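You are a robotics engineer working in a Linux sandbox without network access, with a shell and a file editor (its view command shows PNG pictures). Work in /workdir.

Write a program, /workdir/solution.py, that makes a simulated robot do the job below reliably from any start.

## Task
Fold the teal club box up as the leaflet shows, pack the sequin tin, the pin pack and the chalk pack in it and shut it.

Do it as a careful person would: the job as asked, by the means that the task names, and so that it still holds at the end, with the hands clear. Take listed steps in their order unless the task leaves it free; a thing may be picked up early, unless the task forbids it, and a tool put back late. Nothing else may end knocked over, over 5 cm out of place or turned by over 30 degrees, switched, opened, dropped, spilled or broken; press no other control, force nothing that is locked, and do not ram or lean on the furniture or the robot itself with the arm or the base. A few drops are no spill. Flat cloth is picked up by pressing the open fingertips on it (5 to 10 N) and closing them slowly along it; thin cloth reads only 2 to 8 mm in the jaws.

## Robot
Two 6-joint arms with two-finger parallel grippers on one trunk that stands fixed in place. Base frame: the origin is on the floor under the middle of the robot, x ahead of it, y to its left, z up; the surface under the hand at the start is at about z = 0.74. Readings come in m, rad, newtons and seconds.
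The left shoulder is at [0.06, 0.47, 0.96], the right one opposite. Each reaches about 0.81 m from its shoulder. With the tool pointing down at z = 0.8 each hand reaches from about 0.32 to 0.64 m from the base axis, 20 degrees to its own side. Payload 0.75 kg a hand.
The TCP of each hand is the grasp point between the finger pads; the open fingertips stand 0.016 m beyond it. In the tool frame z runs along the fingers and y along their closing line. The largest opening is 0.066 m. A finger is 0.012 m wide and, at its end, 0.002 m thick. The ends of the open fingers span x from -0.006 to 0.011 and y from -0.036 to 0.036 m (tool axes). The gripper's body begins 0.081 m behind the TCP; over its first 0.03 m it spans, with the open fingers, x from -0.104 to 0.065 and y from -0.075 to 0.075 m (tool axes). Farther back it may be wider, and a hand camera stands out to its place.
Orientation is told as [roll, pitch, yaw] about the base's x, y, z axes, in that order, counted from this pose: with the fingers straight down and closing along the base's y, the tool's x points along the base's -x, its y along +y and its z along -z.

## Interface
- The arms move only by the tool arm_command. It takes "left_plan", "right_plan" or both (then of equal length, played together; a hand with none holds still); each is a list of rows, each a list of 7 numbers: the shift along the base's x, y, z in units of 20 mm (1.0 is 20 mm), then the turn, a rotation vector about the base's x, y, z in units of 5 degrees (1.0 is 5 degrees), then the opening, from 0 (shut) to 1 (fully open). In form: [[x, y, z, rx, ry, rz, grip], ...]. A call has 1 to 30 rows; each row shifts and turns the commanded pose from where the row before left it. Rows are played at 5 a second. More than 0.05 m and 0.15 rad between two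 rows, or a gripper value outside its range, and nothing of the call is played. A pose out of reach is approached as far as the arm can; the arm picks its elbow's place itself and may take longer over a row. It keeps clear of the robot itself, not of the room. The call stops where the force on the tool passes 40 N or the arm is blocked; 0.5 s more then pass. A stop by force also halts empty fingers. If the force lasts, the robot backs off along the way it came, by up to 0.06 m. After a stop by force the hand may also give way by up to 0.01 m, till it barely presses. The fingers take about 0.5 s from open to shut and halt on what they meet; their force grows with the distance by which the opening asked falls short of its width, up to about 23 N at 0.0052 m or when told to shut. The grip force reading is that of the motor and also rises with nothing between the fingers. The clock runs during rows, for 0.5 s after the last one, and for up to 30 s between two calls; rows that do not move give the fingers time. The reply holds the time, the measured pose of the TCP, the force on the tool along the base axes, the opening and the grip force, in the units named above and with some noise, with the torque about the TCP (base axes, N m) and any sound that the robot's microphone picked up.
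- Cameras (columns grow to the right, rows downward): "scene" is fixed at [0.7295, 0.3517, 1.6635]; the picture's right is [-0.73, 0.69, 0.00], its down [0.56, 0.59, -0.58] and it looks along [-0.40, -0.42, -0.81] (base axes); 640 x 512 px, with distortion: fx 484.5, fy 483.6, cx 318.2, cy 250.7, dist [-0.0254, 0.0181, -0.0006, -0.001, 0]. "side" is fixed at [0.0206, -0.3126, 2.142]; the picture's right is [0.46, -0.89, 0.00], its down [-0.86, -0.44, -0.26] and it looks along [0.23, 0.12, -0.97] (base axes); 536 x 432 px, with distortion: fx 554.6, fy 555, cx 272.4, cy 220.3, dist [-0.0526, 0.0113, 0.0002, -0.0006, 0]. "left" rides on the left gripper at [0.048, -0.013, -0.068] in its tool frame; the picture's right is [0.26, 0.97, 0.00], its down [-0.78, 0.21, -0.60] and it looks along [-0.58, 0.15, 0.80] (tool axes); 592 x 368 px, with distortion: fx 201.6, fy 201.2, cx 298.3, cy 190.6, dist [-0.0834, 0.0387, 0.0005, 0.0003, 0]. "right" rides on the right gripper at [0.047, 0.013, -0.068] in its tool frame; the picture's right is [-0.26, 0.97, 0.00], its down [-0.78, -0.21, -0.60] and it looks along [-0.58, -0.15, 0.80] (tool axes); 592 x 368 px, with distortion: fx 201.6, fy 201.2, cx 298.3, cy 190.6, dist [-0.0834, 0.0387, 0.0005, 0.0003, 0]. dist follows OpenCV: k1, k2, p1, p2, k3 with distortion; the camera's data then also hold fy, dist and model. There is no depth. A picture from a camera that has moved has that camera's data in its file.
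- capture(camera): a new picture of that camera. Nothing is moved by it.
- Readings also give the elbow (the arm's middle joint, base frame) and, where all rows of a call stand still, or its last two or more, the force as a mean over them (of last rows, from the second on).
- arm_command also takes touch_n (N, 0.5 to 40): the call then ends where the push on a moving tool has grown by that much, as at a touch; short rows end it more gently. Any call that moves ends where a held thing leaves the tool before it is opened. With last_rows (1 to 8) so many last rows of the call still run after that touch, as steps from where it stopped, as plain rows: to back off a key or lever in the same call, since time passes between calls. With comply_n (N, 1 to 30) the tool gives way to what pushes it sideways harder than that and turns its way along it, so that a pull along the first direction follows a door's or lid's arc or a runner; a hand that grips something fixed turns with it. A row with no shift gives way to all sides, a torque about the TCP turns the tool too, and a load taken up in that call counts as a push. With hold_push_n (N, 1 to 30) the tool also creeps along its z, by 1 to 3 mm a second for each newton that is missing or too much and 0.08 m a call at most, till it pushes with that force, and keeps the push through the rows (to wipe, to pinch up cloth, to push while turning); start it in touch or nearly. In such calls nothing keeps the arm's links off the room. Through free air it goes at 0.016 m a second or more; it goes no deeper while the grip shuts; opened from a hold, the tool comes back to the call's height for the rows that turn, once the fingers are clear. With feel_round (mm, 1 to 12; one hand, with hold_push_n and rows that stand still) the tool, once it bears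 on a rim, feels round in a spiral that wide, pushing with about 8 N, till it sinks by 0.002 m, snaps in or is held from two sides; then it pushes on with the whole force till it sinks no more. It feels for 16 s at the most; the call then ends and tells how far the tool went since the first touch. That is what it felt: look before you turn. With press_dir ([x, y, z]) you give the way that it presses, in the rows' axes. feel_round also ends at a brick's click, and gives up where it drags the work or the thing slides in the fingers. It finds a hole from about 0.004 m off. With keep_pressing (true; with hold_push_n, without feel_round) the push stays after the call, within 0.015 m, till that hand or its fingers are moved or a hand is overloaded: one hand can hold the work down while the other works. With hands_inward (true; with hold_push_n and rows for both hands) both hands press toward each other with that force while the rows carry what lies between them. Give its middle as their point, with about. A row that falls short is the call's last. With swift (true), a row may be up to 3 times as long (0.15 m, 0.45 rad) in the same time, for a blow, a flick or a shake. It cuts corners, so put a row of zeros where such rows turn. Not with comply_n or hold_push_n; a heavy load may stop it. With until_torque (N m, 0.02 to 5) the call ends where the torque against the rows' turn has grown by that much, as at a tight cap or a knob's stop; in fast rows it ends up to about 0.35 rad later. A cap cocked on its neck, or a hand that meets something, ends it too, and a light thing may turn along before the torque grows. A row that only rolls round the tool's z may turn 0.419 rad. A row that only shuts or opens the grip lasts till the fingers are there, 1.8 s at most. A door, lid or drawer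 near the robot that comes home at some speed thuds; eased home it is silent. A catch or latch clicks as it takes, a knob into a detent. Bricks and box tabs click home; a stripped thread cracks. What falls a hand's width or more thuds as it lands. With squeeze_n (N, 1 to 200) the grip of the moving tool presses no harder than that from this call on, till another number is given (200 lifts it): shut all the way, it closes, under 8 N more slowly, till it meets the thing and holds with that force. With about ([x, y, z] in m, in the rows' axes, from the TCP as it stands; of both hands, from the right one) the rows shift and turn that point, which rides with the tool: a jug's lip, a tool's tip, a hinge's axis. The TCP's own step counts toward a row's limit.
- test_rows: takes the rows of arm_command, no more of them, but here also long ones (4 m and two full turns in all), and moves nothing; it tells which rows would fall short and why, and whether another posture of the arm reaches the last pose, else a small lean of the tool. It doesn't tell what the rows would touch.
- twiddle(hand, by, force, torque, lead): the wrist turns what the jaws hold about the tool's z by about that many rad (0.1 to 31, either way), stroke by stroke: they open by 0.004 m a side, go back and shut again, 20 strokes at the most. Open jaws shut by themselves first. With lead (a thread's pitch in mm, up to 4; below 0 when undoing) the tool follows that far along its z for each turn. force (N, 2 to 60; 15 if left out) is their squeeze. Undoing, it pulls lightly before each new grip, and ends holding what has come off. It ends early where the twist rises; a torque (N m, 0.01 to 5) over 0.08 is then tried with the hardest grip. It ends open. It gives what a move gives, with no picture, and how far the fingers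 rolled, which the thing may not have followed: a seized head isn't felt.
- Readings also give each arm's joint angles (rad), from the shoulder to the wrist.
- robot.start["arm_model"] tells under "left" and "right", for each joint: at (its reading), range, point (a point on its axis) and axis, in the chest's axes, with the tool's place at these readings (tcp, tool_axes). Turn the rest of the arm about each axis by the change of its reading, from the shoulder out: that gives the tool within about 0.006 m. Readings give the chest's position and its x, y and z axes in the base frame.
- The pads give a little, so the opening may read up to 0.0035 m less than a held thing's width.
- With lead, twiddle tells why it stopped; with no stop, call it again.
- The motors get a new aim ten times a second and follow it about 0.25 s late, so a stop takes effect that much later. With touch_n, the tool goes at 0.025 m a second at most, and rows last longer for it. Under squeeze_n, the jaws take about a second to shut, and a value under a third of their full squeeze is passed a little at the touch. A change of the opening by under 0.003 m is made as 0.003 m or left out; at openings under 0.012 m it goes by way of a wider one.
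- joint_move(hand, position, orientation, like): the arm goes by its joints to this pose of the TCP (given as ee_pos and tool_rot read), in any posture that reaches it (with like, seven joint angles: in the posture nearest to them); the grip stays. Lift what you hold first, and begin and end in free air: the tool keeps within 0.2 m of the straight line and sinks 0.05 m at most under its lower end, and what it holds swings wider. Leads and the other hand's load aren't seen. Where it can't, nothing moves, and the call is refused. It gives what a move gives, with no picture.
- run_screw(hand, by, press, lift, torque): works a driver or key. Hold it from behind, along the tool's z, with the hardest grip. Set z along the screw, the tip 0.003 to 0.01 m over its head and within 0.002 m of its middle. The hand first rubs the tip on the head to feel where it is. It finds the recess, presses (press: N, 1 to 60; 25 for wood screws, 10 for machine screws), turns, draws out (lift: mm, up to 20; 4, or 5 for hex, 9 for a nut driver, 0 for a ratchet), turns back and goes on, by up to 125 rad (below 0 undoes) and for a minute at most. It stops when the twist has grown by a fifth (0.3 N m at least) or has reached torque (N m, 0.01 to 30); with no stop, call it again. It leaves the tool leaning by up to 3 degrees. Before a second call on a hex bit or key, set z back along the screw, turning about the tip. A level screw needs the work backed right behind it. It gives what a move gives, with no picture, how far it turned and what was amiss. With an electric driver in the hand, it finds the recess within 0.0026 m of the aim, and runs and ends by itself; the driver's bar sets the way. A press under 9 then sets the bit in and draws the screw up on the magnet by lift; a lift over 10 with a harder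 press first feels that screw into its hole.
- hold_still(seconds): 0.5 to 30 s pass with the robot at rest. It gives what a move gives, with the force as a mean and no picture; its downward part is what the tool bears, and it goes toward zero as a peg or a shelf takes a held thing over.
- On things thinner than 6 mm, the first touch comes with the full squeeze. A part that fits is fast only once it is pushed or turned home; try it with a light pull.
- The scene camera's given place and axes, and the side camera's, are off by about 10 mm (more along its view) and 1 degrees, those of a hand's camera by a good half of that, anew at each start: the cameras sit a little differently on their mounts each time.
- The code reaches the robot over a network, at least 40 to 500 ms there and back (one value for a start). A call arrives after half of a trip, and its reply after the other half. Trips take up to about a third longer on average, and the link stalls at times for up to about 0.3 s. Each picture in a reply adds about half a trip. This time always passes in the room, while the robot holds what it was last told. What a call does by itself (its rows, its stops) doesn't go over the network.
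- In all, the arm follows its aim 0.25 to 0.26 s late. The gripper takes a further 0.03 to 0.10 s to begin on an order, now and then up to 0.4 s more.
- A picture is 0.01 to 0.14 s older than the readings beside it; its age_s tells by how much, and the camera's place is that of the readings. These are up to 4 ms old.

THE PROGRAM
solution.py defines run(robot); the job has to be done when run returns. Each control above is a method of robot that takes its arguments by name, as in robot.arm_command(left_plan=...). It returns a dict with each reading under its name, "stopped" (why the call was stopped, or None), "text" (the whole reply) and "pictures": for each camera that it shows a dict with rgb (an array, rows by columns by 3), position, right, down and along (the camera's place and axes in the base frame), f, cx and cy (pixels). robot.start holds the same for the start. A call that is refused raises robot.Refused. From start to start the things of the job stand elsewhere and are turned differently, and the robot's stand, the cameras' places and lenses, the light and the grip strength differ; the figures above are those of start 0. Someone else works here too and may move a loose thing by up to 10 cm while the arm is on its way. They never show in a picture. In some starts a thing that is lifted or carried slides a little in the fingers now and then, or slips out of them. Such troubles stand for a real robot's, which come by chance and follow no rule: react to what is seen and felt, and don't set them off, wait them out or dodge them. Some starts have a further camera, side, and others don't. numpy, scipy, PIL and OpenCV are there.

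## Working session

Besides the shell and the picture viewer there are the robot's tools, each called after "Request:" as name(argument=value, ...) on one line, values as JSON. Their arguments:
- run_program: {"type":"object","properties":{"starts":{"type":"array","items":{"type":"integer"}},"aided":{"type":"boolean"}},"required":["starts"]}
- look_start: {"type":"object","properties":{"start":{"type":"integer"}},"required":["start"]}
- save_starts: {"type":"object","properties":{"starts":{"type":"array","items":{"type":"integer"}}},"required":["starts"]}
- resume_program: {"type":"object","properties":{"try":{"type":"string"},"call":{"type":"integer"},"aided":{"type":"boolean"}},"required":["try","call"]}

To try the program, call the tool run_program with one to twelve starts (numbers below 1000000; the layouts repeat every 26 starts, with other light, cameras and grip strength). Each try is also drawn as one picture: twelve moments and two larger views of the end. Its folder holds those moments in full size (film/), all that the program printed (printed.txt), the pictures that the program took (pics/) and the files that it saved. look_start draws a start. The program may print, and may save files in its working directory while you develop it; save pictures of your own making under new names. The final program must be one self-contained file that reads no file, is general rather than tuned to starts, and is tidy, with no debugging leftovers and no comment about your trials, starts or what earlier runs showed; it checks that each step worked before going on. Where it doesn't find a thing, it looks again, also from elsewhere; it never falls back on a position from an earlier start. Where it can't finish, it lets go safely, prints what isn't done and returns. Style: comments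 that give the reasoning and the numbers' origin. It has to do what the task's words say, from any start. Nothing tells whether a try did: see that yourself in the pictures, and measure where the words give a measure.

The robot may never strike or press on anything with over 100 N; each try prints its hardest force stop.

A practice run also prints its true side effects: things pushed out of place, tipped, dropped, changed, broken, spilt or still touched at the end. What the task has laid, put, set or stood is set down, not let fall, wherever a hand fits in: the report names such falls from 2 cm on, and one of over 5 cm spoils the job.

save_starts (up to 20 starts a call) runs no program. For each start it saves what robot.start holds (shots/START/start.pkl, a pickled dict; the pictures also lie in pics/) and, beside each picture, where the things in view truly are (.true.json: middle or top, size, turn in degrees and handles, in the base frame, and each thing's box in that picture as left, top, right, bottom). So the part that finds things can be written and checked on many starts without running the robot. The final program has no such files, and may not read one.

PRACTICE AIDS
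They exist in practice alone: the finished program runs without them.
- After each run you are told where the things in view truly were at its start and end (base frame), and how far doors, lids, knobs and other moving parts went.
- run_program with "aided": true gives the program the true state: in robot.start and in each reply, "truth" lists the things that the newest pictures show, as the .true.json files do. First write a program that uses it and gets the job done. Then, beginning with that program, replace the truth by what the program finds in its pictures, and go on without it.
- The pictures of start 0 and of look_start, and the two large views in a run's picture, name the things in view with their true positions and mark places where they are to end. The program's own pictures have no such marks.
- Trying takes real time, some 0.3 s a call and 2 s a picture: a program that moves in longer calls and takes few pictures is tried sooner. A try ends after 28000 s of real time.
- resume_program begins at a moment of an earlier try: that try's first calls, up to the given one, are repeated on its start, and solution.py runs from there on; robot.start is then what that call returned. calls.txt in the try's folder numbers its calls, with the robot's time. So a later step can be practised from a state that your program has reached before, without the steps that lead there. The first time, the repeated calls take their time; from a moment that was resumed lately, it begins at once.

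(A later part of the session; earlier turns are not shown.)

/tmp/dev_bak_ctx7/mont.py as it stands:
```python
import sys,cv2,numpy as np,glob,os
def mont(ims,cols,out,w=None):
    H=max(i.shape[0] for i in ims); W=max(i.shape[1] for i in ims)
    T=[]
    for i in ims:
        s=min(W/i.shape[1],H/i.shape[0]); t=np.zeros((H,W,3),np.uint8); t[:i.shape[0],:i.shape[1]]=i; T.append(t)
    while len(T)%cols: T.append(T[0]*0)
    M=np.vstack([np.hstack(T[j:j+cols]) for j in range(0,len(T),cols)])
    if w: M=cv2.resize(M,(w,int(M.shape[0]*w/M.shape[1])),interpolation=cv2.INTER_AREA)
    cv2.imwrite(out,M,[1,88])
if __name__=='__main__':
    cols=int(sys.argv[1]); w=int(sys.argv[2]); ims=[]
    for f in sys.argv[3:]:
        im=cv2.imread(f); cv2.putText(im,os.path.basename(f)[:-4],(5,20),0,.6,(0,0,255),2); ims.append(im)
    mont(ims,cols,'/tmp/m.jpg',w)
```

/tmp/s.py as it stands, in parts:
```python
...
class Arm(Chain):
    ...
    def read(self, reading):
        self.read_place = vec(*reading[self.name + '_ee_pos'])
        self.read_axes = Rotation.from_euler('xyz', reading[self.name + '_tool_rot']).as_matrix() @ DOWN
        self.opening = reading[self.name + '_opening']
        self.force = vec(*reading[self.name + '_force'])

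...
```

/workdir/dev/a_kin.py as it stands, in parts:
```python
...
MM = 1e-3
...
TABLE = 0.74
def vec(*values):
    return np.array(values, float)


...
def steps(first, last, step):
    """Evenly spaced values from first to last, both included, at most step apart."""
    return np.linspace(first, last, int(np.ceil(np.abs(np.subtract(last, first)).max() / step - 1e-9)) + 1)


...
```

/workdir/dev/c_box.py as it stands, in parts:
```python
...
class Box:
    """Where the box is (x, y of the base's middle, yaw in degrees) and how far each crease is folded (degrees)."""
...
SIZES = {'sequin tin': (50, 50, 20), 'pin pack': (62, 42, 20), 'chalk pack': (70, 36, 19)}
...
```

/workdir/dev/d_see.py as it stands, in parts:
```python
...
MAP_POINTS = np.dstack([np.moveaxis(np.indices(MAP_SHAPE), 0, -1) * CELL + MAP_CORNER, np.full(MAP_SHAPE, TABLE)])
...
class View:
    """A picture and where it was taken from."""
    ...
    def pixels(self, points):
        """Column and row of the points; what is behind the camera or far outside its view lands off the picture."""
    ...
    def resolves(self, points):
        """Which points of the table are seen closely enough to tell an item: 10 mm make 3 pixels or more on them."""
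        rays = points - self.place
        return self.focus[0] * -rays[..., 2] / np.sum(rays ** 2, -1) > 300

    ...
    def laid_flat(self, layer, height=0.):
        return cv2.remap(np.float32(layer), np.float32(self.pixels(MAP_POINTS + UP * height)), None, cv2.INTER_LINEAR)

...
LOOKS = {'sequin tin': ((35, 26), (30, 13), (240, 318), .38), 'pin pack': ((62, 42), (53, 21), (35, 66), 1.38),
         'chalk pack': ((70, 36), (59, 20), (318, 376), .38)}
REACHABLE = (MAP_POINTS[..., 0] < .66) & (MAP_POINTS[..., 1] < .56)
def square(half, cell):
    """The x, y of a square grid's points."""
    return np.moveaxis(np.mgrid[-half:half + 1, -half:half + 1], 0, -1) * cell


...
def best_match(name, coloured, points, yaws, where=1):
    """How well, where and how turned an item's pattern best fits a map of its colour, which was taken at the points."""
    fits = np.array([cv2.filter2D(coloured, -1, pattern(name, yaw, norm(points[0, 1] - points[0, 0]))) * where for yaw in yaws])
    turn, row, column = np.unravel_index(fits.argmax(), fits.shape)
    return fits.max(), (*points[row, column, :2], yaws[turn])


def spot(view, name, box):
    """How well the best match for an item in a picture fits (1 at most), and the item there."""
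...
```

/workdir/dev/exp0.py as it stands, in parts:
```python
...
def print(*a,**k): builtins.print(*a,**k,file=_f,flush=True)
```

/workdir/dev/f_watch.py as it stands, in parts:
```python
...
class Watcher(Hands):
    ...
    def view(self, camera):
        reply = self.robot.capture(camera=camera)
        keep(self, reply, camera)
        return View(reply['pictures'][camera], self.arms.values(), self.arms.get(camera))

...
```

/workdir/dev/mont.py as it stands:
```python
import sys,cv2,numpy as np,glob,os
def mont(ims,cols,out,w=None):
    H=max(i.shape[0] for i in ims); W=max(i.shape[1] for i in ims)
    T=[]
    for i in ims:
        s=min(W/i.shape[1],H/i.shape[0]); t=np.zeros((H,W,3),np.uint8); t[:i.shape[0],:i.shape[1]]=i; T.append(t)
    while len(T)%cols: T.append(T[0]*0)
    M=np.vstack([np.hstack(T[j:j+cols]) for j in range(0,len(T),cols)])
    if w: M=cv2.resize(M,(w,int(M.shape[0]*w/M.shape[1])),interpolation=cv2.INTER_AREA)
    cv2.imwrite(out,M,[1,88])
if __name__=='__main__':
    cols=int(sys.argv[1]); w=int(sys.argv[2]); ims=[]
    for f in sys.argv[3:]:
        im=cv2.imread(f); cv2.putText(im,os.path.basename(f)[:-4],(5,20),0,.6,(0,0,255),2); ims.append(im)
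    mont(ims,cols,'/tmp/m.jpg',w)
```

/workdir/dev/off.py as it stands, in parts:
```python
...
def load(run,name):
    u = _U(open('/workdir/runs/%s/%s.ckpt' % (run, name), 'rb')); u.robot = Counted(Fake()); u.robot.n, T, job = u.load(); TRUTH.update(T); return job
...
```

```bash
cd /workdir/dev; cat d_see.py
```

```text
# ---------------------------------------------------------------- seeing

# Pictures are laid flat on a map of the table top: rows along x, columns along y.
CELL, MAP_CORNER, MAP_SHAPE = .002, vec(.05, -.76), (400, 700)
MAP_POINTS = np.dstack([np.moveaxis(np.indices(MAP_SHAPE), 0, -1) * CELL + MAP_CORNER, np.full(MAP_SHAPE, TABLE)])
TEAL = .15      # (green - red) / (green + red) is about 0.4 on the card, lit or shaded, and below 0 on the wood
LINE = 20       # by so much at least a cut rim is redder than the card beside it
WOOD = vec(1.18, 1, .74)    # the table's red, green and blue to an average camera; the colour limits hold for that one


class View:
    """A picture and where it was taken from."""

    def __init__(self, picture, arms, carrier=None):
        self.focus, self.centre = vec(picture['f'], picture.get('fy', picture['f'])), vec(picture['cx'], picture['cy'])
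        self.lens = vec(*picture.get('dist', [0] * 5))
        self.place, self.axes, self.carrier = vec(*picture['position']), camera_axes(picture), carrier
        if carrier:
            tool = self.axes @ carrier.camera[1].T
            self.reading = carrier.solve(self.place - tool @ carrier.camera[0], tool)
            self.correct(carrier.zero, carrier.mount)
        self.rgb = self.balanced(cv2.GaussianBlur(np.float32(picture['rgb']), (0, 0), .6))
        red, green, blue = np.moveaxis(self.rgb, -1, 0)
        self.redness, self.teal = red - green, (green - red) / (green + red + 20)
        self.hsv, self.free = cv2.cvtColor(self.rgb, cv2.COLOR_RGB2HSV), self.past(arms)
        # 1 on the card, -1 on wood (yellowish, or burnt out), and 0 on whatever else may be hiding the card.
        wood = ((red - blue) / (red + blue + 20) > .13) | (red > 200)
        self.evidence = np.float32(np.where(self.teal > TEAL, 1, -1. * wood * self.free))
        # A cut rim is a thin brown line with teal on both sides.
        disc = cv2.getStructuringElement(cv2.MORPH_ELLIPSE, (9, 9))
        self.lines = cv2.morphologyEx(red, cv2.MORPH_TOPHAT, disc) * (cv2.morphologyEx(self.teal, cv2.MORPH_CLOSE, disc) > TEAL)

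    def balanced(self, rgb):
        """The picture without the camera's colour cast, as measured on the table. Burnt-out parts stay as they are."""
        spots = self.pixels(MAP_POINTS[100:270:4, 80:560:4].reshape(-1, 3)).T[::-1]
        colours = np.array([map_coordinates(layer, spots, order=0) for layer in np.moveaxis(rgb, -1, 0)]).T
        wood = colours[(colours[:, 0] > colours[:, 2] * 1.1) & (colours[:, 1] > 70) & (colours.max(1) < 245)]
        if len(wood) < 200:
            return rgb
        gains = np.float32(WOOD / np.median(wood / wood[:, 1:2], axis=0))
        return np.where(rgb.max(-1, keepdims=True) < 250, np.minimum(rgb * gains, 255), rgb)

    def ignore(self, corners):
        """Leaves out the part of the picture that a thing with these corners covers."""
        if ((corners - self.place) @ self.axes[:, 2]).min() > .01:
            cover = cv2.fillConvexPoly(np.zeros_like(self.free), cv2.convexHull(np.int32(self.pixels(corners))), 1)
            for layer in self.free, self.evidence, self.lines:
                layer[cv2.dilate(cover, np.ones((5, 5))) > 0] = 0

    def correct(self, zero, mount):
        """Places a hand's camera by these errors of the joint readings and of its mount."""
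        place, axes = self.carrier.pose(self.reading + zero)
        self.place = place + axes @ (self.carrier.camera[0] + mount[:3])
        self.axes = axes @ spin(mount[3:]) @ self.carrier.camera[1]

    def pixels(self, points):
        """Column and row of the points; what is behind the camera or far outside its view lands off the picture."""
        local = (points - self.place) @ self.axes
        x, y = np.moveaxis(local[..., :2] / np.maximum(local[..., 2:], 1e-6), -1, 0)
        k1, k2, p1, p2, k3 = self.lens
        r2 = np.minimum(x * x + y * y, 2 * np.sum((self.centre / self.focus) ** 2))
        scale = 1 + r2 * (k1 + r2 * (k2 + r2 * k3)) + 2 * np.clip(p1 * y + p2 * x, -.01, .01)
        return np.clip(np.stack([x * scale + p2 * r2, y * scale + p1 * r2], -1) * self.focus + self.centre, -9e3, 9e3)

    def past(self, arms):
        """Which pixels look past the arms. The balls are widened, since they don't cover every corner."""
        height, width = self.teal.shape
        grid = np.float32(np.indices((height // 4, width // 4))[::-1].reshape(2, -1).T * 4 + 1.5)
        matrix = np.r_[np.c_[np.diag(self.focus), self.centre], [[0, 0, 1]]]
        rays = unit(np.c_[cv2.undistortPoints(grid[:, None], matrix, self.lens)[:, 0], np.ones(len(grid))]) @ self.axes.T
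        hidden = np.zeros(len(grid), bool)
        for arm in arms:
            own = arm is self.carrier
            balls, radii = arm.balls(arm.q, arm.opening) - self.place, BALL_RADII + (.003 if own else .02)
            counts = FINGERS if own else norm(balls, axis=1) > radii
            hidden |= (rays @ balls[counts].T > np.sqrt(np.maximum(np.sum(balls ** 2, 1) - radii ** 2, 0))[counts]).any(1)
        return cv2.resize(np.uint8(~hidden).reshape(height // 4, -1), (width, height), interpolation=cv2.INTER_NEAREST)

    def resolves(self, points):
        """Which points of the table are seen closely enough to tell an item: 10 mm make 3 pixels or more on them."""
        rays = points - self.place
        return self.focus[0] * -rays[..., 2] / np.sum(rays ** 2, -1) > 300

    def shows(self, points, box):
        """Whether all the points are seen, closely and past everything that is known of."""
        return (map_coordinates(self.free, self.pixels(points).T[::-1], order=0).all() and self.resolves(points).all()
                and box.depth(self.place, points).min() > 1)

    @cached_property
    def wooden(self):
        return cv2.inRange(self.hsv, (22, .17, 60), (55, .6, 256)) > 0

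    @cached_property
    def flat_evidence(self):
        return self.laid_flat(self.evidence)

    def laid_flat(self, layer, height=0.):
        return cv2.remap(np.float32(layer), np.float32(self.pixels(MAP_POINTS + UP * height)), None, cv2.INTER_LINEAR)

    def shadow(self, solids, shrink=1):
        """The part of the map that the solids (each a set of corners) cover as seen from here."""
        cover = np.zeros(np.array(MAP_SHAPE) // shrink, np.uint8)
        for corners in solids:
            rays = corners - self.place
            spots = self.place[:2] + rays[:, :2] * (self.place[2] - TABLE) / np.maximum(-rays[:, 2:], .02)
            cells = ((spots - MAP_CORNER) / CELL - (shrink - 1) / 2) / shrink
            cv2.fillConvexPoly(cover, cv2.convexHull(np.int32(cells[:, ::-1] * 16)), 1, shift=4)
        return cover


def locate(views, box, yaws):
    """The box turned to one of the yaws and shifted to where its outline best covers the teal in the pictures."""
    shrink, reach, best = 3, 50, (-np.inf, box)
    maps = [np.pad(cv2.blur(view.flat_evidence, (3, 3))[1::shrink, 1::shrink], reach) for view in views]
    for yaw in yaws:
        turned = box.changed({'yaw': yaw})
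        fits = sum(cv2.matchTemplate(flat, np.float32(view.shadow(turned.solids(), shrink)), cv2.TM_CCORR)
                   for view, flat in zip(views, maps))
        if fits.max() > best[0]:
            x, y = box.pose[:2] + (np.array(np.unravel_index(fits.argmax(), fits.shape)) - reach) * CELL * shrink
            best = fits.max(), turned.changed({'x': x, 'y': y})
    return best[1]


def rim_samples():
    """Points every 5 mm round each panel: place, outward direction, whether the rim is cut there, and the panel's number."""
    for number, (name, outline) in enumerate(OUTLINES.items()):
        creases = [panel[1:3] for other, panel in PANELS.items() if name in (other, panel[0]) and other != 'base']
        for first, last in zip(outline, np.roll(outline, -1, 0)):
            count = int(norm(last - first) / .005)
            for share in (np.arange(count) + .5) / count:
                point, along = first + (last - first) * share, unit(last - first)
                cut = all(abs((point / MM - spot) @ away) > 3 for spot, away in creases)
                yield *point, 0, along[1], -along[0], 0, cut, number


RIMS = np.array(list(rim_samples()))
RIM_PANELS = RIMS[:, 7].astype(int)


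class Edges:
    """Points on the box's rims that a view shows, each with the direction across the rim in the picture.
    Those of the outline have the table behind them; the others are cut rims in front of another panel."""

    def __init__(self, view, box):
        self.view, self.panels, self.local = view, RIM_PANELS, RIMS[:, :3]
        axes = box.stacks[0][RIM_PANELS]
        points, out, normal = self.points(box), (axes @ RIMS[:, 3:6, None])[..., 0], axes[..., 2]
        rays = unit(points - view.place)
        across = unit(np.cross(np.cross(out, normal), rays))
        across *= np.where(np.sum(across * out, 1) > 0, 1, -1)[:, None]
        face, facing = np.sign(np.sum(across * normal, 1)) * CARD / 2, -np.sum(rays * out, 1) * RIMS[:, 6]
        near, far, within = box.depth(view.place, np.concatenate(
            [points + normal * face[:, None] + across * gap * MM for gap in (.6, 5, -6)])).reshape(3, -1)
        self.outline = np.isinf(near) & np.isinf(far)
        # The teal ends short of the outline where a brown cut face is turned to the camera.
        self.local = self.local + UP * (face * self.outline * np.where(facing > 0, -1, 1))[:, None]
        points = self.points(box)
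        self.pixels = view.pixels(points)
        self.millimetre = view.pixels(points + across * MM) - self.pixels
        self.across = unit(self.millimetre)
        free = map_coordinates(view.free, self.pixels.T[::-1], order=0) > 0
        self.keep(free & (within < 9) & (self.outline | (facing > .4) & (np.minimum(near, far) > 1.02) & (far < 9)))

    def points(self, box):
        axes, shifts = (stack[self.panels] for stack in box.stacks)
        return (axes @ self.local[..., None])[..., 0] + shifts

    def keep(self, which):
        for field in 'panels', 'local', 'outline', 'pixels', 'millimetre', 'across':
            setattr(self, field, getattr(self, field)[which])

    def profiles(self, layer, offsets):
        spots = self.pixels[:, None] + self.across[:, None] * offsets[:, None]
        return map_coordinates(layer, np.moveaxis(spots, -1, 0)[::-1], order=1, cval=np.nan)

    def snap(self, reach):
        """Moves each point onto the picture's edge within so many pixels and drops those that find none."""
        offsets = np.arange(-reach - 2, reach + 2.1, .5)
        teal, red, lines = (self.profiles(layer, offsets) for layer in (self.view.teal, self.view.redness, self.view.lines))
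        step = (red[:, 6:-2] - red[:, 2:-6]) / (np.ptp(red, axis=1)[:, None] + 10) * (teal[:, :-8] > TEAL) * (teal[:, 8:] < .03)
        strength = np.nan_to_num(np.where(self.outline[:, None], step / .2, lines[:, 4:-4] / LINE))
        strength *= np.exp(-.5 * (offsets[4:-4] / reach) ** 2)
        first = strength.argmax(1)
        weights = np.where(self.outline[:, None], np.diff(red), lines[:, 1:] + lines[:, :-1])
        weights = np.take_along_axis(np.nan_to_num(weights), first[:, None] + np.arange(1, 7), 1) ** 2 + 1e-9
        self.pixels = self.pixels + self.across * (offsets[first] + weights @ np.arange(.75, 3.5, .5) / weights.sum(1))[:, None]
        self.sought = self.panels
        self.keep(strength.max(1) > 1)
        return self

    def contradicted(self):
        """For each point of the outline, whether there is teal 6 mm outside it, or wood inside it for more than a rim's width."""
        outside, inside, deeper = (map_coordinates(self.view.evidence, (self.pixels + self.millimetre * gap).T[::-1], order=0)
                                   for gap in (6, -6, -12))
        return ((outside > 0) | (inside < 0) & (deeper < 0))[self.outline]

    def misses(self, box):
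        return np.sum((self.view.pixels(self.points(box)) - self.pixels) * self.across, 1)


def adjusted(misses, first, doubt, tolerance, usual=None):
    """The values that best do away with the misses (pixels), none too far from the usual by the measure of its doubt.
    A miss of more than the tolerance counts less and less."""
    usual, values = first if usual is None else usual, np.array(first, float)
    for _ in range(4):
        miss = misses(values)
        slopes = np.column_stack([(misses(values + nudge) - miss) * 1e3 for nudge in np.diag(doubt) * 1e-3])
        # Neighbouring points share their errors, so each counts as if it were good to 1.5 pixels only.
        weighted = slopes.T / (1 + (miss / tolerance) ** 2) / 1.5 ** 2
        values -= doubt * np.linalg.solve(weighted @ slopes + np.eye(len(doubt)), weighted @ miss + (values - usual) / doubt)
    return values


# The readings' errors (standard deviations): the six joints, then the place and the turn of the hand's camera.
ARM_DOUBT = np.r_[rad([.9, .4, .4, 2.6, 2, 2.6]), [.004] * 3, [rad(.5)] * 3]
POSE, POSE_DOUBT = ('x', 'y', 'yaw'), vec(.03, .03, 8)


def calibrate(views, box):
    """Finds both arms' errors and the flat blank's pose from many pictures of its outline."""
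    arms, matches = list({view.carrier: 0 for view in views}), []

    def misses(values, matches):
        blank = box.changed(dict(zip(POSE, values)))
        for edges in matches:
            edges.view.correct(*values[3:].reshape(-1, 2, 6)[arms.index(edges.view.carrier)])
        return np.concatenate([edges.misses(blank) for edges in matches])

    usual, doubt = np.r_[box.pose, np.zeros(12 * len(arms))], np.r_[POSE_DOUBT, np.tile(ARM_DOUBT, len(arms))]
    for view in views:
        # Each picture is first matched on its own, so that no wrong match can lead the others astray.
        values = np.r_[locate([view], box, box.pose[2] + steps(-12, 12, 3)).pose, usual[3:]]
        for reach in 16, 10, 6, 3:
            edges = Edges(view, box.changed(dict(zip(POSE, values)))).snap(reach)
            values = adjusted(lambda values: misses(values, [edges]), values, doubt, reach / 4, usual)
        close = np.sum(np.abs(misses(values, [edges])) < .7)
        log('view', view.carrier.name, len(edges.sought), len(edges.panels), close)
        if close > max(40, len(edges.sought) * .5):
            matches.append(edges)
    values = usual
    for tolerance in 8, 2:
        values = adjusted(lambda values: misses(values, matches), values, doubt, tolerance, usual)
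    for reach in 4, 2.5:
        for view in views:
            view.correct(*values[3:].reshape(-1, 2, 6)[arms.index(view.carrier)])
        matches = [Edges(view, box.changed(dict(zip(POSE, values)))).snap(reach) for view in views]
        values = adjusted(lambda values: misses(values, matches), values, doubt, reach / 4, usual)
    good = [edges.view.carrier for edges in matches
            if np.sum(np.abs(misses(values, [edges])) < 1) > max(40, len(edges.sought) * .5)]
    log('calibrated', [(len(e.sought), int(np.sum(np.abs(misses(values, [e])) < 1))) for e in matches], np.median(np.abs(misses(values, matches))))
    if min(map(good.count, arms)) < 5:
        return None
    for arm, (zero, mount) in zip(arms, values[3:].reshape(-1, 2, 6)):
        arm.goal, arm.zero, arm.mount = Path(arm.goal.q + zero - arm.zero, arm.goal.opening), zero, mount
    return box.changed(dict(zip(POSE, values)))


def agreement(views, box):
    """How well the box explains the pictures: the teal that it covers less the wood, in map cells, and the brown lines
    under its cut rims."""
    total = 0
    for view in views:
        edges = Edges(view, box)
        edges.keep(~edges.outline)
        lines = np.nan_to_num(edges.profiles(view.lines, vec(-1, 0, 1))).max(1)
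        total += cv2.mean(view.flat_evidence * view.shadow(box.solids()))[0] * np.prod(MAP_SHAPE)
        total += 12 * np.sum(np.minimum(lines / LINE / 2, 1) - .4)
    return total


def refined(views, box, creases, reaches):
    """The box with its pose and those creases matched to the pictures' edges, and for each panel the number of points
    that should be seen and of those that are."""
    keys = [*POSE, *creases]
    values = usual = vec(*(box.state[key] for key in keys))
    doubt = np.r_[POSE_DOUBT, [5.] * len(creases)]

    def misses(values):
        trial = box.changed(dict(zip(keys, values)))
        return np.concatenate([edges.misses(trial) for edges in matches])

    for reach in reaches:
        matches = [Edges(view, box).snap(reach) for view in views]
        values = adjusted(misses, values, doubt, reach / 3, usual)
        box = box.changed(dict(zip(keys, values)))
    sought, found = (np.concatenate([getattr(edges, field) for edges in matches]) for field in ('sought', 'panels'))
    return box, *(np.bincount(panels, minlength=len(PANELS)) for panels in (sought, found[np.abs(misses(values)) < 1.5]))


SPRUNG = {'front': 52, 'top': 52, 'inner': 54}      # the rolled front wall, where its tabs have not held it
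# Creases in a row make up for one another's errors, so they are also tried together. The back wall is creased before
# the lid is, so it is the one that stands further up.
TOGETHER = {'inner': [{'front': front, 'top': share, 'inner': share} for front, share in product(range(0, 91, 10), repeat=2)],
            'lid': [{'back': back, 'lid': lid} for back in range(0, 91, 6) for lid in range(0, back + 1, 10)]}


def recognise(views, box, outcomes, turn=12):
    """Finds the box anew, and tells which share of its rims is where it should be. The outcomes are the crease angles that
    the last work may have left. Every angle is tried for those creases and for any whose panel doesn't match; the others
    are only refined, or left lying flat."""
    def merit(changes):
        # A panel that is seen edge-on hides well in front of other card, so an unlikely angle needs strong evidence.
        offs = vec(*(min(abs(angle - guess.state[crease]) for guess in guesses) for crease, angle in changes.items()))
        return agreement(views, box.changed(changes)) - np.sum(np.minimum(offs, 20) + 3 * np.maximum(offs - 25, 0))

    guesses = [box] + [box.changed(outcome) for outcome in outcomes if outcome]
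    box = max((locate(views, guess, box.pose[2] + steps(-turn, turn, 3)) for guess in guesses),
              key=lambda guess: agreement(views, guess))
    loose = set().union(*outcomes)
    for attempt in range(3):
        box, *_ = refined(views, box, [], (6, 4))
        for crease, trials in TOGETHER.items():
            if crease in loose and (attempt or crease == 'lid'):
                box = box.changed(max([{name: box.state[name] for name in trials[0]}, *trials], key=merit))
        for crease in sorted(loose, key=list(PANELS).index):
            box = box.changed(max([{crease: angle} for angle in (box.state[crease], *steps(*RANGES[crease], 4))], key=merit))
        box, sought, found = refined(views, box, [name for name in PANELS if box.state[name]], (5, 3, 2.5))
        box = box.changed({name: np.clip(box.state[name], *RANGES[name]) * (abs(box.state[name]) > 3) for name in PANELS})
        poor = [name for name, lacking in zip(PANELS, found < sought * .6 - 5) if lacking]
        loose = {name for panel in poor for name in (panel, PANELS[panel][0])} - {'base', None}
        log('fit', found.sum(), sought.sum(), {n: (f, s) for n, f, s in zip(PANELS, found.tolist(), sought.tolist()) if n in poor})
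        if not loose:
            break
    return box, found.sum() / max(sought.sum(), 100)


def possible_outcomes(expected, earlier):
    """What a piece of work may have left: the expected angles, the earlier ones, or one of its known mishaps."""
    outcomes = [expected, {crease: earlier.state[crease] for crease in expected}]
    if 'inner' in expected:
        outcomes.append(expected | SPRUNG)
    if min(expected.values(), default=0) < 0:
        # The ears of a side wall that has gone a little too far are left bent well outward.
        outcomes.append({crease: -40 if angle < 0 else angle for crease, angle in expected.items()})
    return outcomes


# Each item's top has a white label in a coloured frame. Measured from pictures: the sizes of both (mm), the frame's
# range of hue (degrees, counted on past 360), and its least saturation as a multiple of the wood's.
LOOKS = {'sequin tin': ((35, 26), (30, 13), (240, 318), .38), 'pin pack': ((62, 42), (53, 21), (35, 66), 1.38),
         'chalk pack': ((70, 36), (59, 20), (318, 376), .38)}
REACHABLE = (MAP_POINTS[..., 0] < .66) & (MAP_POINTS[..., 1] < .56)


def square(half, cell):
    """The x, y of a square grid's points."""
    return np.moveaxis(np.mgrid[-half:half + 1, -half:half + 1], 0, -1) * cell


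def pattern(name, yaw, cell):
    """Weights that sum to 1 over an item's coloured frame and to -0.5 both over its label and round it."""
    frame, label = (vec(*size) * MM for size in LOOKS[name][:2])
    local = np.abs(square(round(.048 / cell), cell) @ about(2, rad(yaw))[:2, :2])
    wide, frame, label = (np.clip((size / 2 - local).min(-1) / cell + .5, 0, 1) for size in (frame + .016, frame, label))
    return np.float32(sum(weight * part / part.sum() for weight, part in ((1, frame - label), (-.5, label), (-.5, wide - frame))))


def best_match(name, coloured, points, yaws, where=1):
    """How well, where and how turned an item's pattern best fits a map of its colour, which was taken at the points."""
    fits = np.array([cv2.filter2D(coloured, -1, pattern(name, yaw, norm(points[0, 1] - points[0, 0]))) * where for yaw in yaws])
    turn, row, column = np.unravel_index(fits.argmax(), fits.shape)
    return fits.max(), (*points[row, column, :2], yaws[turn])


def spot(view, name, box):
    """How well the best match for an item in a picture fits (1 at most), and the item there."""
    (low, high), pale = LOOKS[name][2:]
    hue, saturation, brightness = np.moveaxis(view.hsv, -1, 0)
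    wood = np.median(np.r_[saturation[view.wooden], [.4] * 2000])
    coloured = np.float32(((hue - low) % 360 < high - low) & (saturation > pale * wood) & (brightness > 75))
    height = SIZES[name][2] * MM
    flat = view.laid_flat(coloured, height)
    if flat.sum() < 30:
        return 0, None
    _, (x, y, yaw) = best_match(name, flat, MAP_POINTS, steps(0, 165, 15), REACHABLE & view.resolves(MAP_POINTS))
    floor = TABLE + CARD * (box.distance(vec(x, y, TABLE + CARD)) < .002)
    points = np.dstack([square(60, MM) + (x, y), np.full((121, 121), floor + height)])
    flat = cv2.remap(coloured, np.float32(view.pixels(points)), None, cv2.INTER_LINEAR)
    fit, pose = best_match(name, flat, points, yaw + steps(-14, 14, 1), np.abs(square(60, 1)).max(-1) < 12)
    return fit, Item(name, pose, floor)
```

```bash
cd /workdir/dev; cat f_watch.py
```

```text
# ---------------------------------------------------------------- looking

SIGHT = unit(vec(-.22, 0, 1))       # in tool axes, the middle of what a hand's camera sees beyond the fingertips


class Watcher(Hands):

    def __init__(self, robot):
        super().__init__(robot)
        self.wood, self.sought_from = np.zeros(MAP_SHAPE, bool), []
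        self.seen = None        # the box as it was last seen
        self.doubted = None     # the box as it was believed to be when a picture last seemed to contradict that

    def view(self, camera):
        reply = self.robot.capture(camera=camera)
        keep(self, reply, camera)
        return View(reply['pictures'][camera], self.arms.values(), self.arms.get(camera))

    def fixed_views(self):
        return [self.view(camera) for camera in ('scene', 'side') if camera in self.robot.start['pictures']]

    def view_from(self, arm, posture):
        self.go(arm, posture, FULL_OPENING)
        return self.view(arm.name)

    def outlooks(self, arm, targets, distances, tilts):
        """Easy postures in free air from which the hand's camera looks at one of the targets."""
        lines = [-UP] + [leaning(level(heading), tilt) for tilt in tilts for heading in range(0, 360, 30)]
        turns = np.array([tool_axes(line, level(roll)) for line in lines for roll in range(0, 360, 30)])
        axes = turns @ tool_axes(SIGHT, vec(0, 1, 0)).T
        q = np.concatenate([arm.solve(target - turns[..., 2] * distance - axes @ arm.camera[0], axes)
                            for target in targets for distance in distances])
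        q = q[(joint_room(q) > .25) & (np.abs(q[:, 3]) < 1.2) & (np.abs(q[:, 5]) < 2.2)]
        return q[self.clearance(arm, Path(q, FULL_OPENING)) > .05]

    def varied_views(self, arm, targets, count):
        """Pictures of the targets from postures that are as unlike each other as can be."""
        q, chosen, weights = self.outlooks(arm, targets, [.29], [28]), [self.home(arm)], vec(2, 2, 2, 1, 1.5, .6)
        for _ in range(min(count, len(q))):
            chosen.append(q[cdist(q * weights, chosen * weights).min(1).argmax()])
        return [self.view_from(arm, posture) for posture in sorted(chosen[1:], key=lambda posture: posture[5])]

    def face(self, arm, points, unlike=(), distances=(.24, .30, .36)):
        """Takes a hand to where its camera shows the most of the points, and large, and returns the camera's place.
        It keeps to its own side, and away from the places in unlike."""
        middle = (points.min(0) + points.max(0)) / 2
        q = np.r_[self.outlooks(arm, [middle], distances, (20, 35, 50)), [self.home(arm)]]
        place, axes = arm.pose(q)
        place = place + axes @ arm.camera[0]
        rays = unit(points - place[:, None]) @ axes
        x, y, z = np.moveaxis(rays @ arm.camera[1], -1, 0)
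        fingers = (arm.balls(q[0], FULL_OPENING)[FINGERS] - place[0]) @ axes[0]
        hidden = (rays @ fingers.T > np.sqrt(np.sum(fingers ** 2, 1) - (BALL_RADII[FINGERS] + .004) ** 2)).any(-1)
        # The picture reaches 1.45 to the sides and 0.9 up and down (tangents).
        shown = (np.abs(x) < 1.35 * z) & (np.abs(y) < .83 * z) & ~hidden
        merit = shown.mean(1) ** 2 * np.sqrt(np.abs(place - middle)[:, 2]) / norm(place - middle, axis=1)
        merit -= .03 * norm(q - arm.q, axis=1) + 8 * np.maximum(.09 - place[:, 1] * -arm.mirror[1] - middle[1] * arm.mirror[1], 0)
        for other in unlike:
            merit -= 8 * np.maximum(.16 - norm(place - other, axis=1), 0)
        self.go(arm, q[merit.argmax()], FULL_OPENING)
        return place[merit.argmax()]

    def look(self, expected={}, arms=None):
        """Finds the box and its creases anew from two pictures, or from more if they don't agree with one another."""
        arms = arms or sorted(self.arms.values(), key=lambda arm: norm(arm.tip() - self.box.middle))
        self.let_go(*arms)
        places, box = [], self.box
        for turn in 12, 45, 180:
            # The base and the panels that were worked on count most.
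            points = np.concatenate([box.changed(expected).corners(name) for name in [*PANELS, *['base', *expected] * 3]])
            views = []
            for arm in arms:
                places.append(self.face(arm, points, places[-2:]))
                views += [self.view(arm.name)] * (arms[0] is arms[1])
            views = views or [self.view(arm.name) for arm in arms]
            box, share = recognise(self.past_items(views), box, possible_outcomes(expected, self.seen), turn)
            looked(self, box, share, expected)
            if share > .62:
                self.box = self.seen = box
                return self.notice(views)
        raise Trouble('the box is not to be recognised')

    def past_items(self, views):
        for view, item in product(views, self.items.values()):
            view.ignore(item.corners())
        return views

    def confirm(self, arm):
        """Makes sure, just before a hand touches the box, that it is still where it was seen. If a good look has found it
        unmoved since the last alarm, then the next one is false as well: some panel's angle is a little off."""
        view = self.view(arm.name)
        if arm.load is not None:
            view.ignore(arm.point(arm.q, arm.load))
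        wrong = Edges(*self.past_items([view]), self.box).contradicted()
        log('confirm', wrong.sum(), len(wrong))
        if wrong.sum() > len(wrong) * .3 + 4:
            if self.doubted and norm(self.doubted.middle - self.box.middle) < .008:
                self.doubted = None
            else:
                self.doubted = self.box
                raise Trouble('the box has been moved')

    def notice(self, views):
        """Takes note of the items and the bare wood in the pictures. An item that is missing at its place is forgotten."""
        for name in SIZES:
            fit, item = max((spot(view, name, self.box) for view in views), key=lambda match: match[0])
            known = self.items.get(name)
            if fit > (.3 if known and item and known.offset(item) < .015 else .38):
                self.items[name] = item
                noticed(self, item, fit)
            elif known and any(view.shows(known.top_rim(), self.box) for view in views):
                log('lost', name, fit)
                del self.items[name]
        self.note_wood(views)

    def note_wood(self, views):
        for view in views:
            self.wood |= (view.laid_flat(view.wooden) > .5) & view.resolves(MAP_POINTS)

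    def search(self, name):
        """The item as last seen. If it isn't known, each hand looks over its half of the table, then at whatever looks
        like it to the fixed cameras, and then patch by patch at what it has not yet had in view."""
        half = np.array(list(product(steps(.22, .62, .08), steps(-.64, 0, .08), [TABLE + .02])))
        unseen = {arm: (half * arm.mirror)[half[:, 1] * arm.mirror[1] < .5] for arm in self.arms.values()}
        for attempt, arm in product(range(7), self.arms.values()):
            if name in self.items:
                break
            self.let_go()
            area = unseen[arm]
            if attempt in (1, 6):
                self.park()
                fit, guess = max((spot(view, name, self.box) for view in self.fixed_views()), key=lambda match: match[0])
                area = guess.corners() if fit > .15 and guess.pose[1] * arm.mirror[1] < .05 else []
            elif attempt and len(area):
                near = cdist(area, area) < .17
                patch = near[near.sum(1).argmax()]
                area, unseen[arm] = area[patch], area[~patch]
            if len(area):
                self.sought_from.append(self.face(arm, area, self.sought_from[-4:], (.24, .30, .36, .42)))
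                view = self.view(arm.name)
                self.notice([view])
                self.park(arm)
                unseen[arm] = unseen[arm][[not view.shows(point + square(1, .03).reshape(-1, 2) @ np.eye(2, 3), self.box)
                                           for point in unseen[arm]]]
        if name not in self.items:
            raise Trouble(f'the {name} was not found')
        return self.items[name]

    def bare(self, spots, item):
        """Which spots have nothing but wood, or this item, within 45 mm. Specks of up to 6 mm are the pictures' grain."""
        wood = cv2.medianBlur(np.uint8(self.wood | (item.distance(MAP_POINTS) < .015)), 3)
        room = cv2.distanceTransform(wood, cv2.DIST_L2, 5) * CELL
        return map_coordinates(room, ((spots[:, :2] - MAP_CORNER) / CELL).T, order=0) > .045

    def survey(self):
        """Finds the flat blank, roughly with the fixed cameras, and then calibrates both arms on it. If it has been moved
        meanwhile, the pictures don't belong together."""
        def roughly():
            self.park()
            return locate(self.fixed_views(), Box({'x': .42, 'y': -.05, 'yaw': 0}), range(-180, 180, 5))

        for _ in range(3):
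            blank, views = roughly(), []
            log('rough', blank.pose * [1e3, 1e3, 1])
            for arm in self.arms.values():
                views += self.varied_views(arm, [blank.at('base', 0, y) for y in (-70, 60, 190)], 8)
                self.park(arm)
            if norm(roughly().at('lid', 0, 130) - blank.at('lid', 0, 130)) < .018:
                self.box = calibrate(views, blank)
            if self.box:
                self.note_wood(views)
                return self.look()
        raise Trouble('the flat box was not found')
```

```bash
cd /workdir/dev; P=../runs/084_start1069/pics; python3 mont.py 3 592 $P/059_right.png $P/064_right.png $P/075_right.png $P/082_right.png $P/090_right.png $P/097_right.png $P/105_right.png $P/111_right.png $P/119_right.png; cat off.py data.py
```

```text
import os,sys,pickle
os.chdir('/workdir/dev')
src=''.join(open(f).read() for f in os.environ.get('PARTS','a_kin.py b_rig.py c_box.py d_see.py e_plan.py f_hands.py f_watch.py g_move.py g_fold.py h_pack.py i_shut.py j_job.py x_dbg.py t_job.py').split())
exec(src.replace("_f = open('out.txt', 'w')","_f = sys.stdout"))
class Fake:
    Refused=Exception
    def __init__(s,n=23): s.start=pickle.load(open('/workdir/shots/%d/start.pkl'%n,'rb'))
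def load(run,name):
    u = _U(open('/workdir/runs/%s/%s.ckpt' % (run, name), 'rb')); u.robot = Counted(Fake()); u.robot.n, T, job = u.load(); TRUTH.update(T); return job
def desc(g):
    z=g.axes[:,2]; p=g.ways[0].points[-1]; q=g.path(g.ways[0]).q[-1]; away=deg(np.arctan2(*(p-g.arm.shoulder)[1::-1]))
    return '%s tilt %.0f head %.0f up_tool %s merit %.2f q %s'%(g.arm.name,deg(np.arccos(-z[2])),deg(np.arctan2(z[1],z[0]))-away,np.round(g.axes[2],2).tolist(),g.merit,deg(q))
def why(g,ways,bare=FINGERS):
    arm=g.arm
    for i,way in enumerate(ways):
        for box,point,opening,force,turn in way.samples():
            q=arm.postures(point,spin(turn)@g.axes,opening,g.finger); b=arm.balls(q,opening); d=np.where(bare,1,box.distance(b)-BALL_RADII); r=bench_gap(b)
            print(i,(point-box.middle)@box.axes*1000,'q',deg(q),'room %.2f'%joint_room(q),'box %.0f@%d'%(d.min()*1e3,d.argmin()),'room %.0f@%d'%(r.min()*1e3,r.argmin()))
exec(open('/workdir/dev/off.py').read())
def records(run):
    out=[]
    with open('/workdir/runs/%s/views.pkl'%run,'rb') as f:
        while True:
            try: out.append(pickle.load(f))
            except EOFError: return out
def arms_of(r):
    A={}
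    for n,d in r['arms'].items(): A[n]=Arm.__new__(Arm); vars(A[n]).update(d)
    return A
def view_of(r,A=None):
    A=A or arms_of(r); p=dict(r['picture']); p['rgb']=cv2.imdecode(p['rgb'],1); v=View(p,A.values(),A.get(r['camera'])); v.raw=p['rgb']; return v
def draw(v,box=None,items=(),scale=1,color=(255,0,0)):
    im=cv2.resize(v.raw,None,fx=scale,fy=scale,interpolation=cv2.INTER_CUBIC)
    if box:
        for e,c in (Edges(v,box),color),(Edges(v,box).snap(2.5),(0,0,255)):
            for p in e.pixels: cv2.circle(im,tuple(np.int32(((p+.5)*scale-.5)*16)),14,c,-1,cv2.LINE_AA,4)
    for it in items:
        for p in v.pixels(it.corners()): cv2.circle(im,tuple(np.int32(((p+.5)*scale-.5)*16)),16,(0,0,255),-1,cv2.LINE_AA,4)
    return im
def sheet(tiles,cols,name='/tmp/m.jpg'):
    tiles=list(tiles)+[tiles[0]*0]*(-len(tiles)%cols); cv2.imwrite(name,np.vstack([np.hstack(tiles[i:i+cols]) for i in range(0,len(tiles),cols)])[...,::-1],[1,90])
def events(run,kinds):
    R=records(run)
    for i,r in enumerate(R):
        if r['kind'] in kinds: yield r,[x for x in R[i-(2 if r['kind'] in('look','search') else 1):i]]
```

View /tmp/m.jpg

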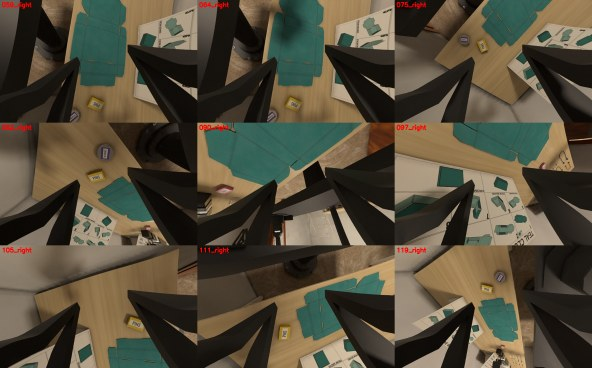

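View /workdir/runs/084_start1069/pics/077_scene.png

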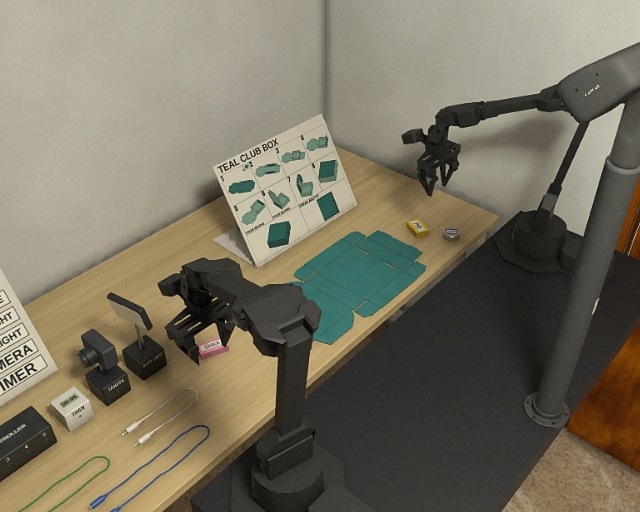

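```bash
cd /workdir/dev; cat ../runs/084_start1069/pics/082_right.json; cat > /tmp/t1.py <<'E'
exec(open('/workdir/dev/off.py').read())
import json
from PIL import Image
def pic(run,name):
    p=json.load(open(f'/workdir/runs/{run}/pics/{name}.json')); p['rgb']=np.array(Image.open(f'/workdir/runs/{run}/pics/{name}.png').convert('RGB')); return p
tiles=[]
box=Box({'x':.42,'y':-.05,'yaw':0})
for n in '059 064 075 082 119'.split():
    p=pic('084_start1069',n+'_right'); v=View(p,[])
    c=np.int32(v.pixels(vec(.318,-.480,.76)))
    hue,sat,br=np.moveaxis(v.hsv,-1,0)
    wood=np.median(np.r_[sat[v.wooden],[.4]*2000])
    fit,it=spot(v,'sequin tin',box)
    print(n,c,'wood sat',wood,'wood br',np.median(br[v.wooden]),fit,it and it.pose)
    def crop(a):
        a=cv2.copyMakeBorder(np.uint8(a),60,60,60,60,cv2.BORDER_CONSTANT); return cv2.resize(a[c[1]+10:c[1]+110,c[0]+10:c[0]+110],(300,300),interpolation=cv2.INTER_NEAREST)
    m=np.dstack([((hue-240)%360<78),sat>.38*wood,br>75])*255
    tiles.append(np.vstack([crop(p['rgb']),crop(v.rgb),crop(m)]))
cv2.imwrite('/tmp/m.png',np.hstack(tiles)[...,::-1])
E
python3 /tmp/t1.py
```

```text
{"position": [0.2508, -0.5168, 0.9776], "right": [-0.664, 0.7331, -0.1469], "down": [0.4504, 0.549, 0.704], "along": [0.5968, 0.4014, -0.6948], "f": 201.6, "cx": 298.3, "cy": 190.6, "fy": 201.2, "dist": [-0.0834, 0.0387, 0.0005, 0.0003, 0], "model": "radial", "age_s": 0.032}059 [212 346] wood sat 0.3687828779220581 wood br 126.84103 0 None
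064 [214 346] wood sat 0.3653925508260727 wood br 134.44403 0.12656248 [ 0.3 -0.5 39. ]
075 [203 118] wood sat 0.3642199635505676 wood br 121.85267 0 None
082 [312  92] wood sat 0.3932807743549347 wood br 112.40699 0 None
119 [315  96] wood sat 0.39363376796245575 wood br 144.66647 0.23829201 [ 0.3 -0.5 39. ]
```

View /tmp/m.png

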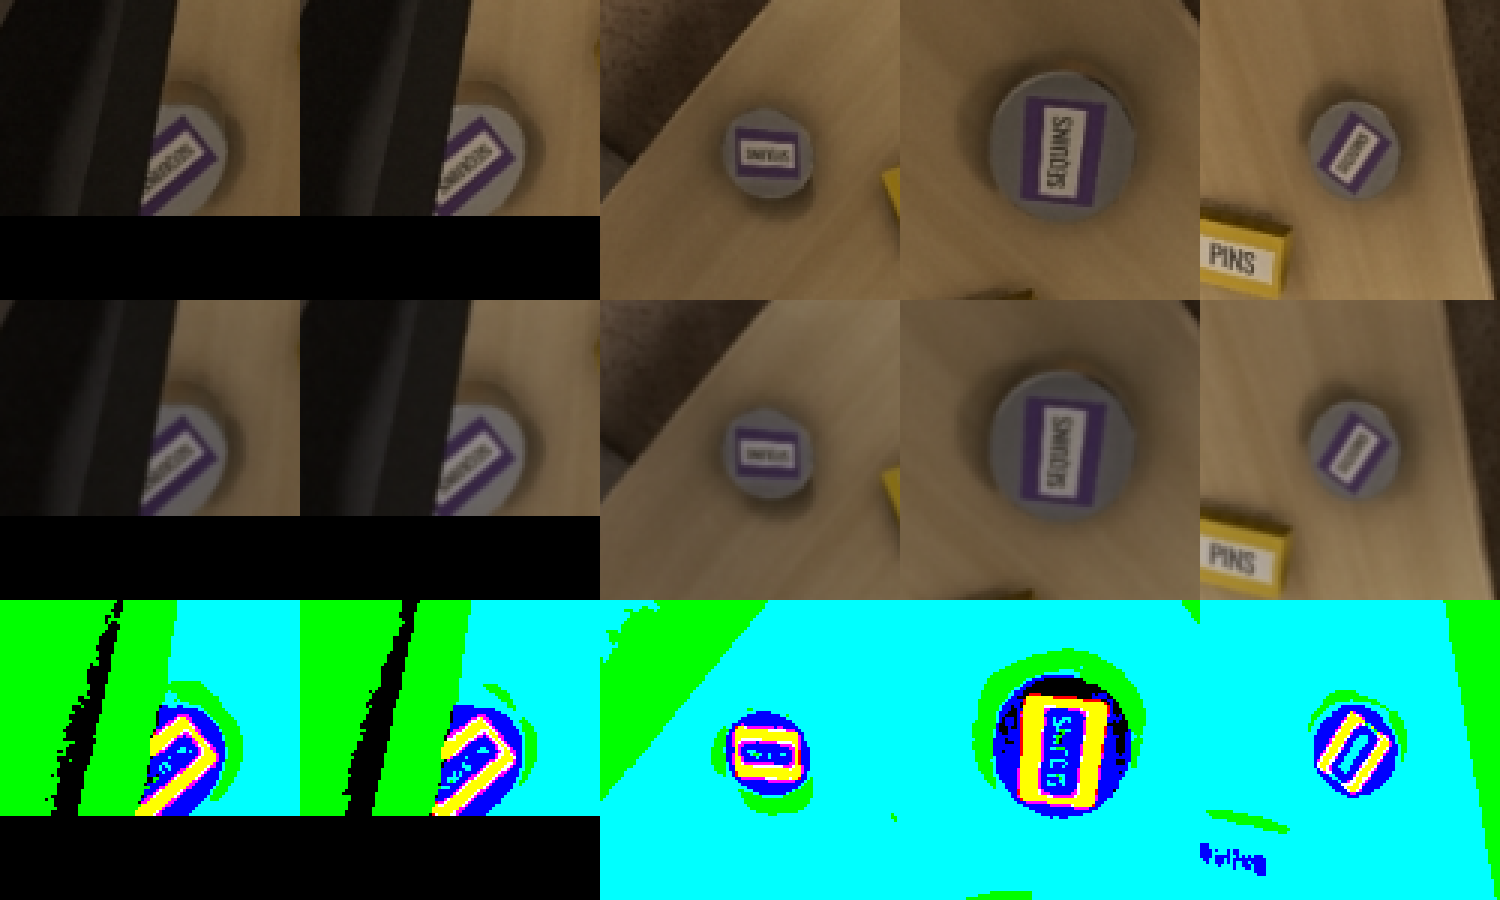

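```bash
cd /workdir/dev; nproc; ls ../runs | sed 's/_.*//' | uniq -c | tail -12; ls ../runs/084_start10*/pics/*.png | wc -l; cat > /tmp/t2.py <<'E'
exec(open('/workdir/dev/off.py').read())
import json,glob
from PIL import Image
from multiprocessing import Pool
cv2.setNumThreads(1)
def pic(f):
    p=json.load(open(f[:-3]+'json')); p['rgb']=np.array(Image.open(f).convert('RGB')); return p
box=Box({'x':.42,'y':-.05,'yaw':0})
def spot2(view,name,box,rel):
    (low, high), pale = LOOKS[name][2:]
    hue, saturation, brightness = np.moveaxis(view.hsv, -1, 0)
    wood = np.median(np.r_[saturation[view.wooden], [.4] * 2000])
    light = np.median(np.r_[brightness[view.wooden], [150] * 2000])
    coloured = np.float32(((hue - low) % 360 < high - low) & (saturation > pale * wood) & (brightness > (rel*light if rel<2 else rel)))
    height = SIZES[name][2] * MM
    flat = view.laid_flat(coloured, height)
    if flat.sum() < 30:
        return 0, (0,0,0), light
    _, (x, y, yaw) = best_match(name, flat, MAP_POINTS, steps(0, 165, 15), REACHABLE & view.resolves(MAP_POINTS))
    floor = TABLE
    points = np.dstack([square(60, MM) + (x, y), np.full((121, 121), floor + height)])
    flat = cv2.remap(coloured, np.float32(view.pixels(points)), None, cv2.INTER_LINEAR)
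    fit, pose = best_match(name, flat, points, yaw + steps(-14, 14, 1), np.abs(square(60, 1)).max(-1) < 12)
    return float(fit), tuple(map(float,pose)), float(light)
def one(f):
    v=View(pic(f),[])
    return f,{(n,r):spot2(v,n,box,r) for n in SIZES for r in (75,.3)}
fs=[]
for d in sorted(glob.glob('/workdir/runs/084_*')+glob.glob('/workdir/runs/081_*')):
    a=sorted(glob.glob(d+'/pics/*_left.png')+glob.glob(d+'/pics/*_right.png'))
    fs+=a[::3] if len(a)>60 else a
print(len(fs))
with Pool(int(os.cpu_count())) as P: R=dict(P.map(one,fs,8))
pickle.dump(R,open('/tmp/spot.pkl','wb'))
E
time timeout 560 python3 /tmp/t2.py
```

```text
2
      1 073
     12 074
      1 075
     12 076
      1 077
     12 078
      1 079
      1 080
     12 081
      1 082
     12 083
     12 084
2145
1388
real	9m20.014s
user	0m0.640s
sys	0m0.083s
```

```bash
cd /workdir/dev; pkill -f t2.py; export OMP_NUM_THREADS=1 OPENBLAS_NUM_THREADS=1; cat > /tmp/t3.py <<'E'
s=open('/tmp/t2.py').read()
exec(s[:s.index('fs=[]')])
import time
t=time.time(); r=one('/workdir/runs/084_start1069/pics/082_right.png'); print(time.time()-t); print(r)
E
python3 /tmp/t3.py
```

```text
1.3084943294525146
('/workdir/runs/084_start1069/pics/082_right.png', {('sequin tin', 75): (0, (0, 0, 0), np.float64(113.31063842773438)), ('sequin tin', 0.3): (0.864453911781311, (0.316, -0.477, 40.0), 113.31063842773438), ('pin pack', 75): (0.6589158177375793, (0.412, -0.436, 156.0), 113.31063842773438), ('pin pack', 0.3): (0.568261981010437, (0.412, -0.435, 155.0), 113.31063842773438), ('chalk pack', 75): (0.0, (-0.009999999999999995, -0.8200000000000001, -14.0), 113.31063842773438), ('chalk pack', 0.3): (0.00018080098379869014, (0.139, -0.431, -4.0), 113.31063842773438)})
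```

```bash
cd /workdir/dev; export OMP_NUM_THREADS=1 OPENBLAS_NUM_THREADS=1; python3 - <<'E'
s=open('/tmp/t2.py').read()
s=s.replace("for n in SIZES for r in (75,.3)}","for n,r in (('sequin tin',75),('sequin tin',.3),('pin pack',75),('pin pack',.5),('chalk pack',75),('chalk pack',.45))}")
s=s.replace("fs+=a[::3] if len(a)>60 else a","fs+=a[16::6] if len(a)>60 else a[16:]")
s=s.replace("+glob.glob('/workdir/runs/081_*')","+glob.glob('/workdir/runs/081_*')[::2]")
open('/tmp/t2.py','w').write(s)
E
time timeout 570 python3 /tmp/t2.py
```

```text
474
real	3m17.393s
user	6m7.436s
sys	0m18.719s
```

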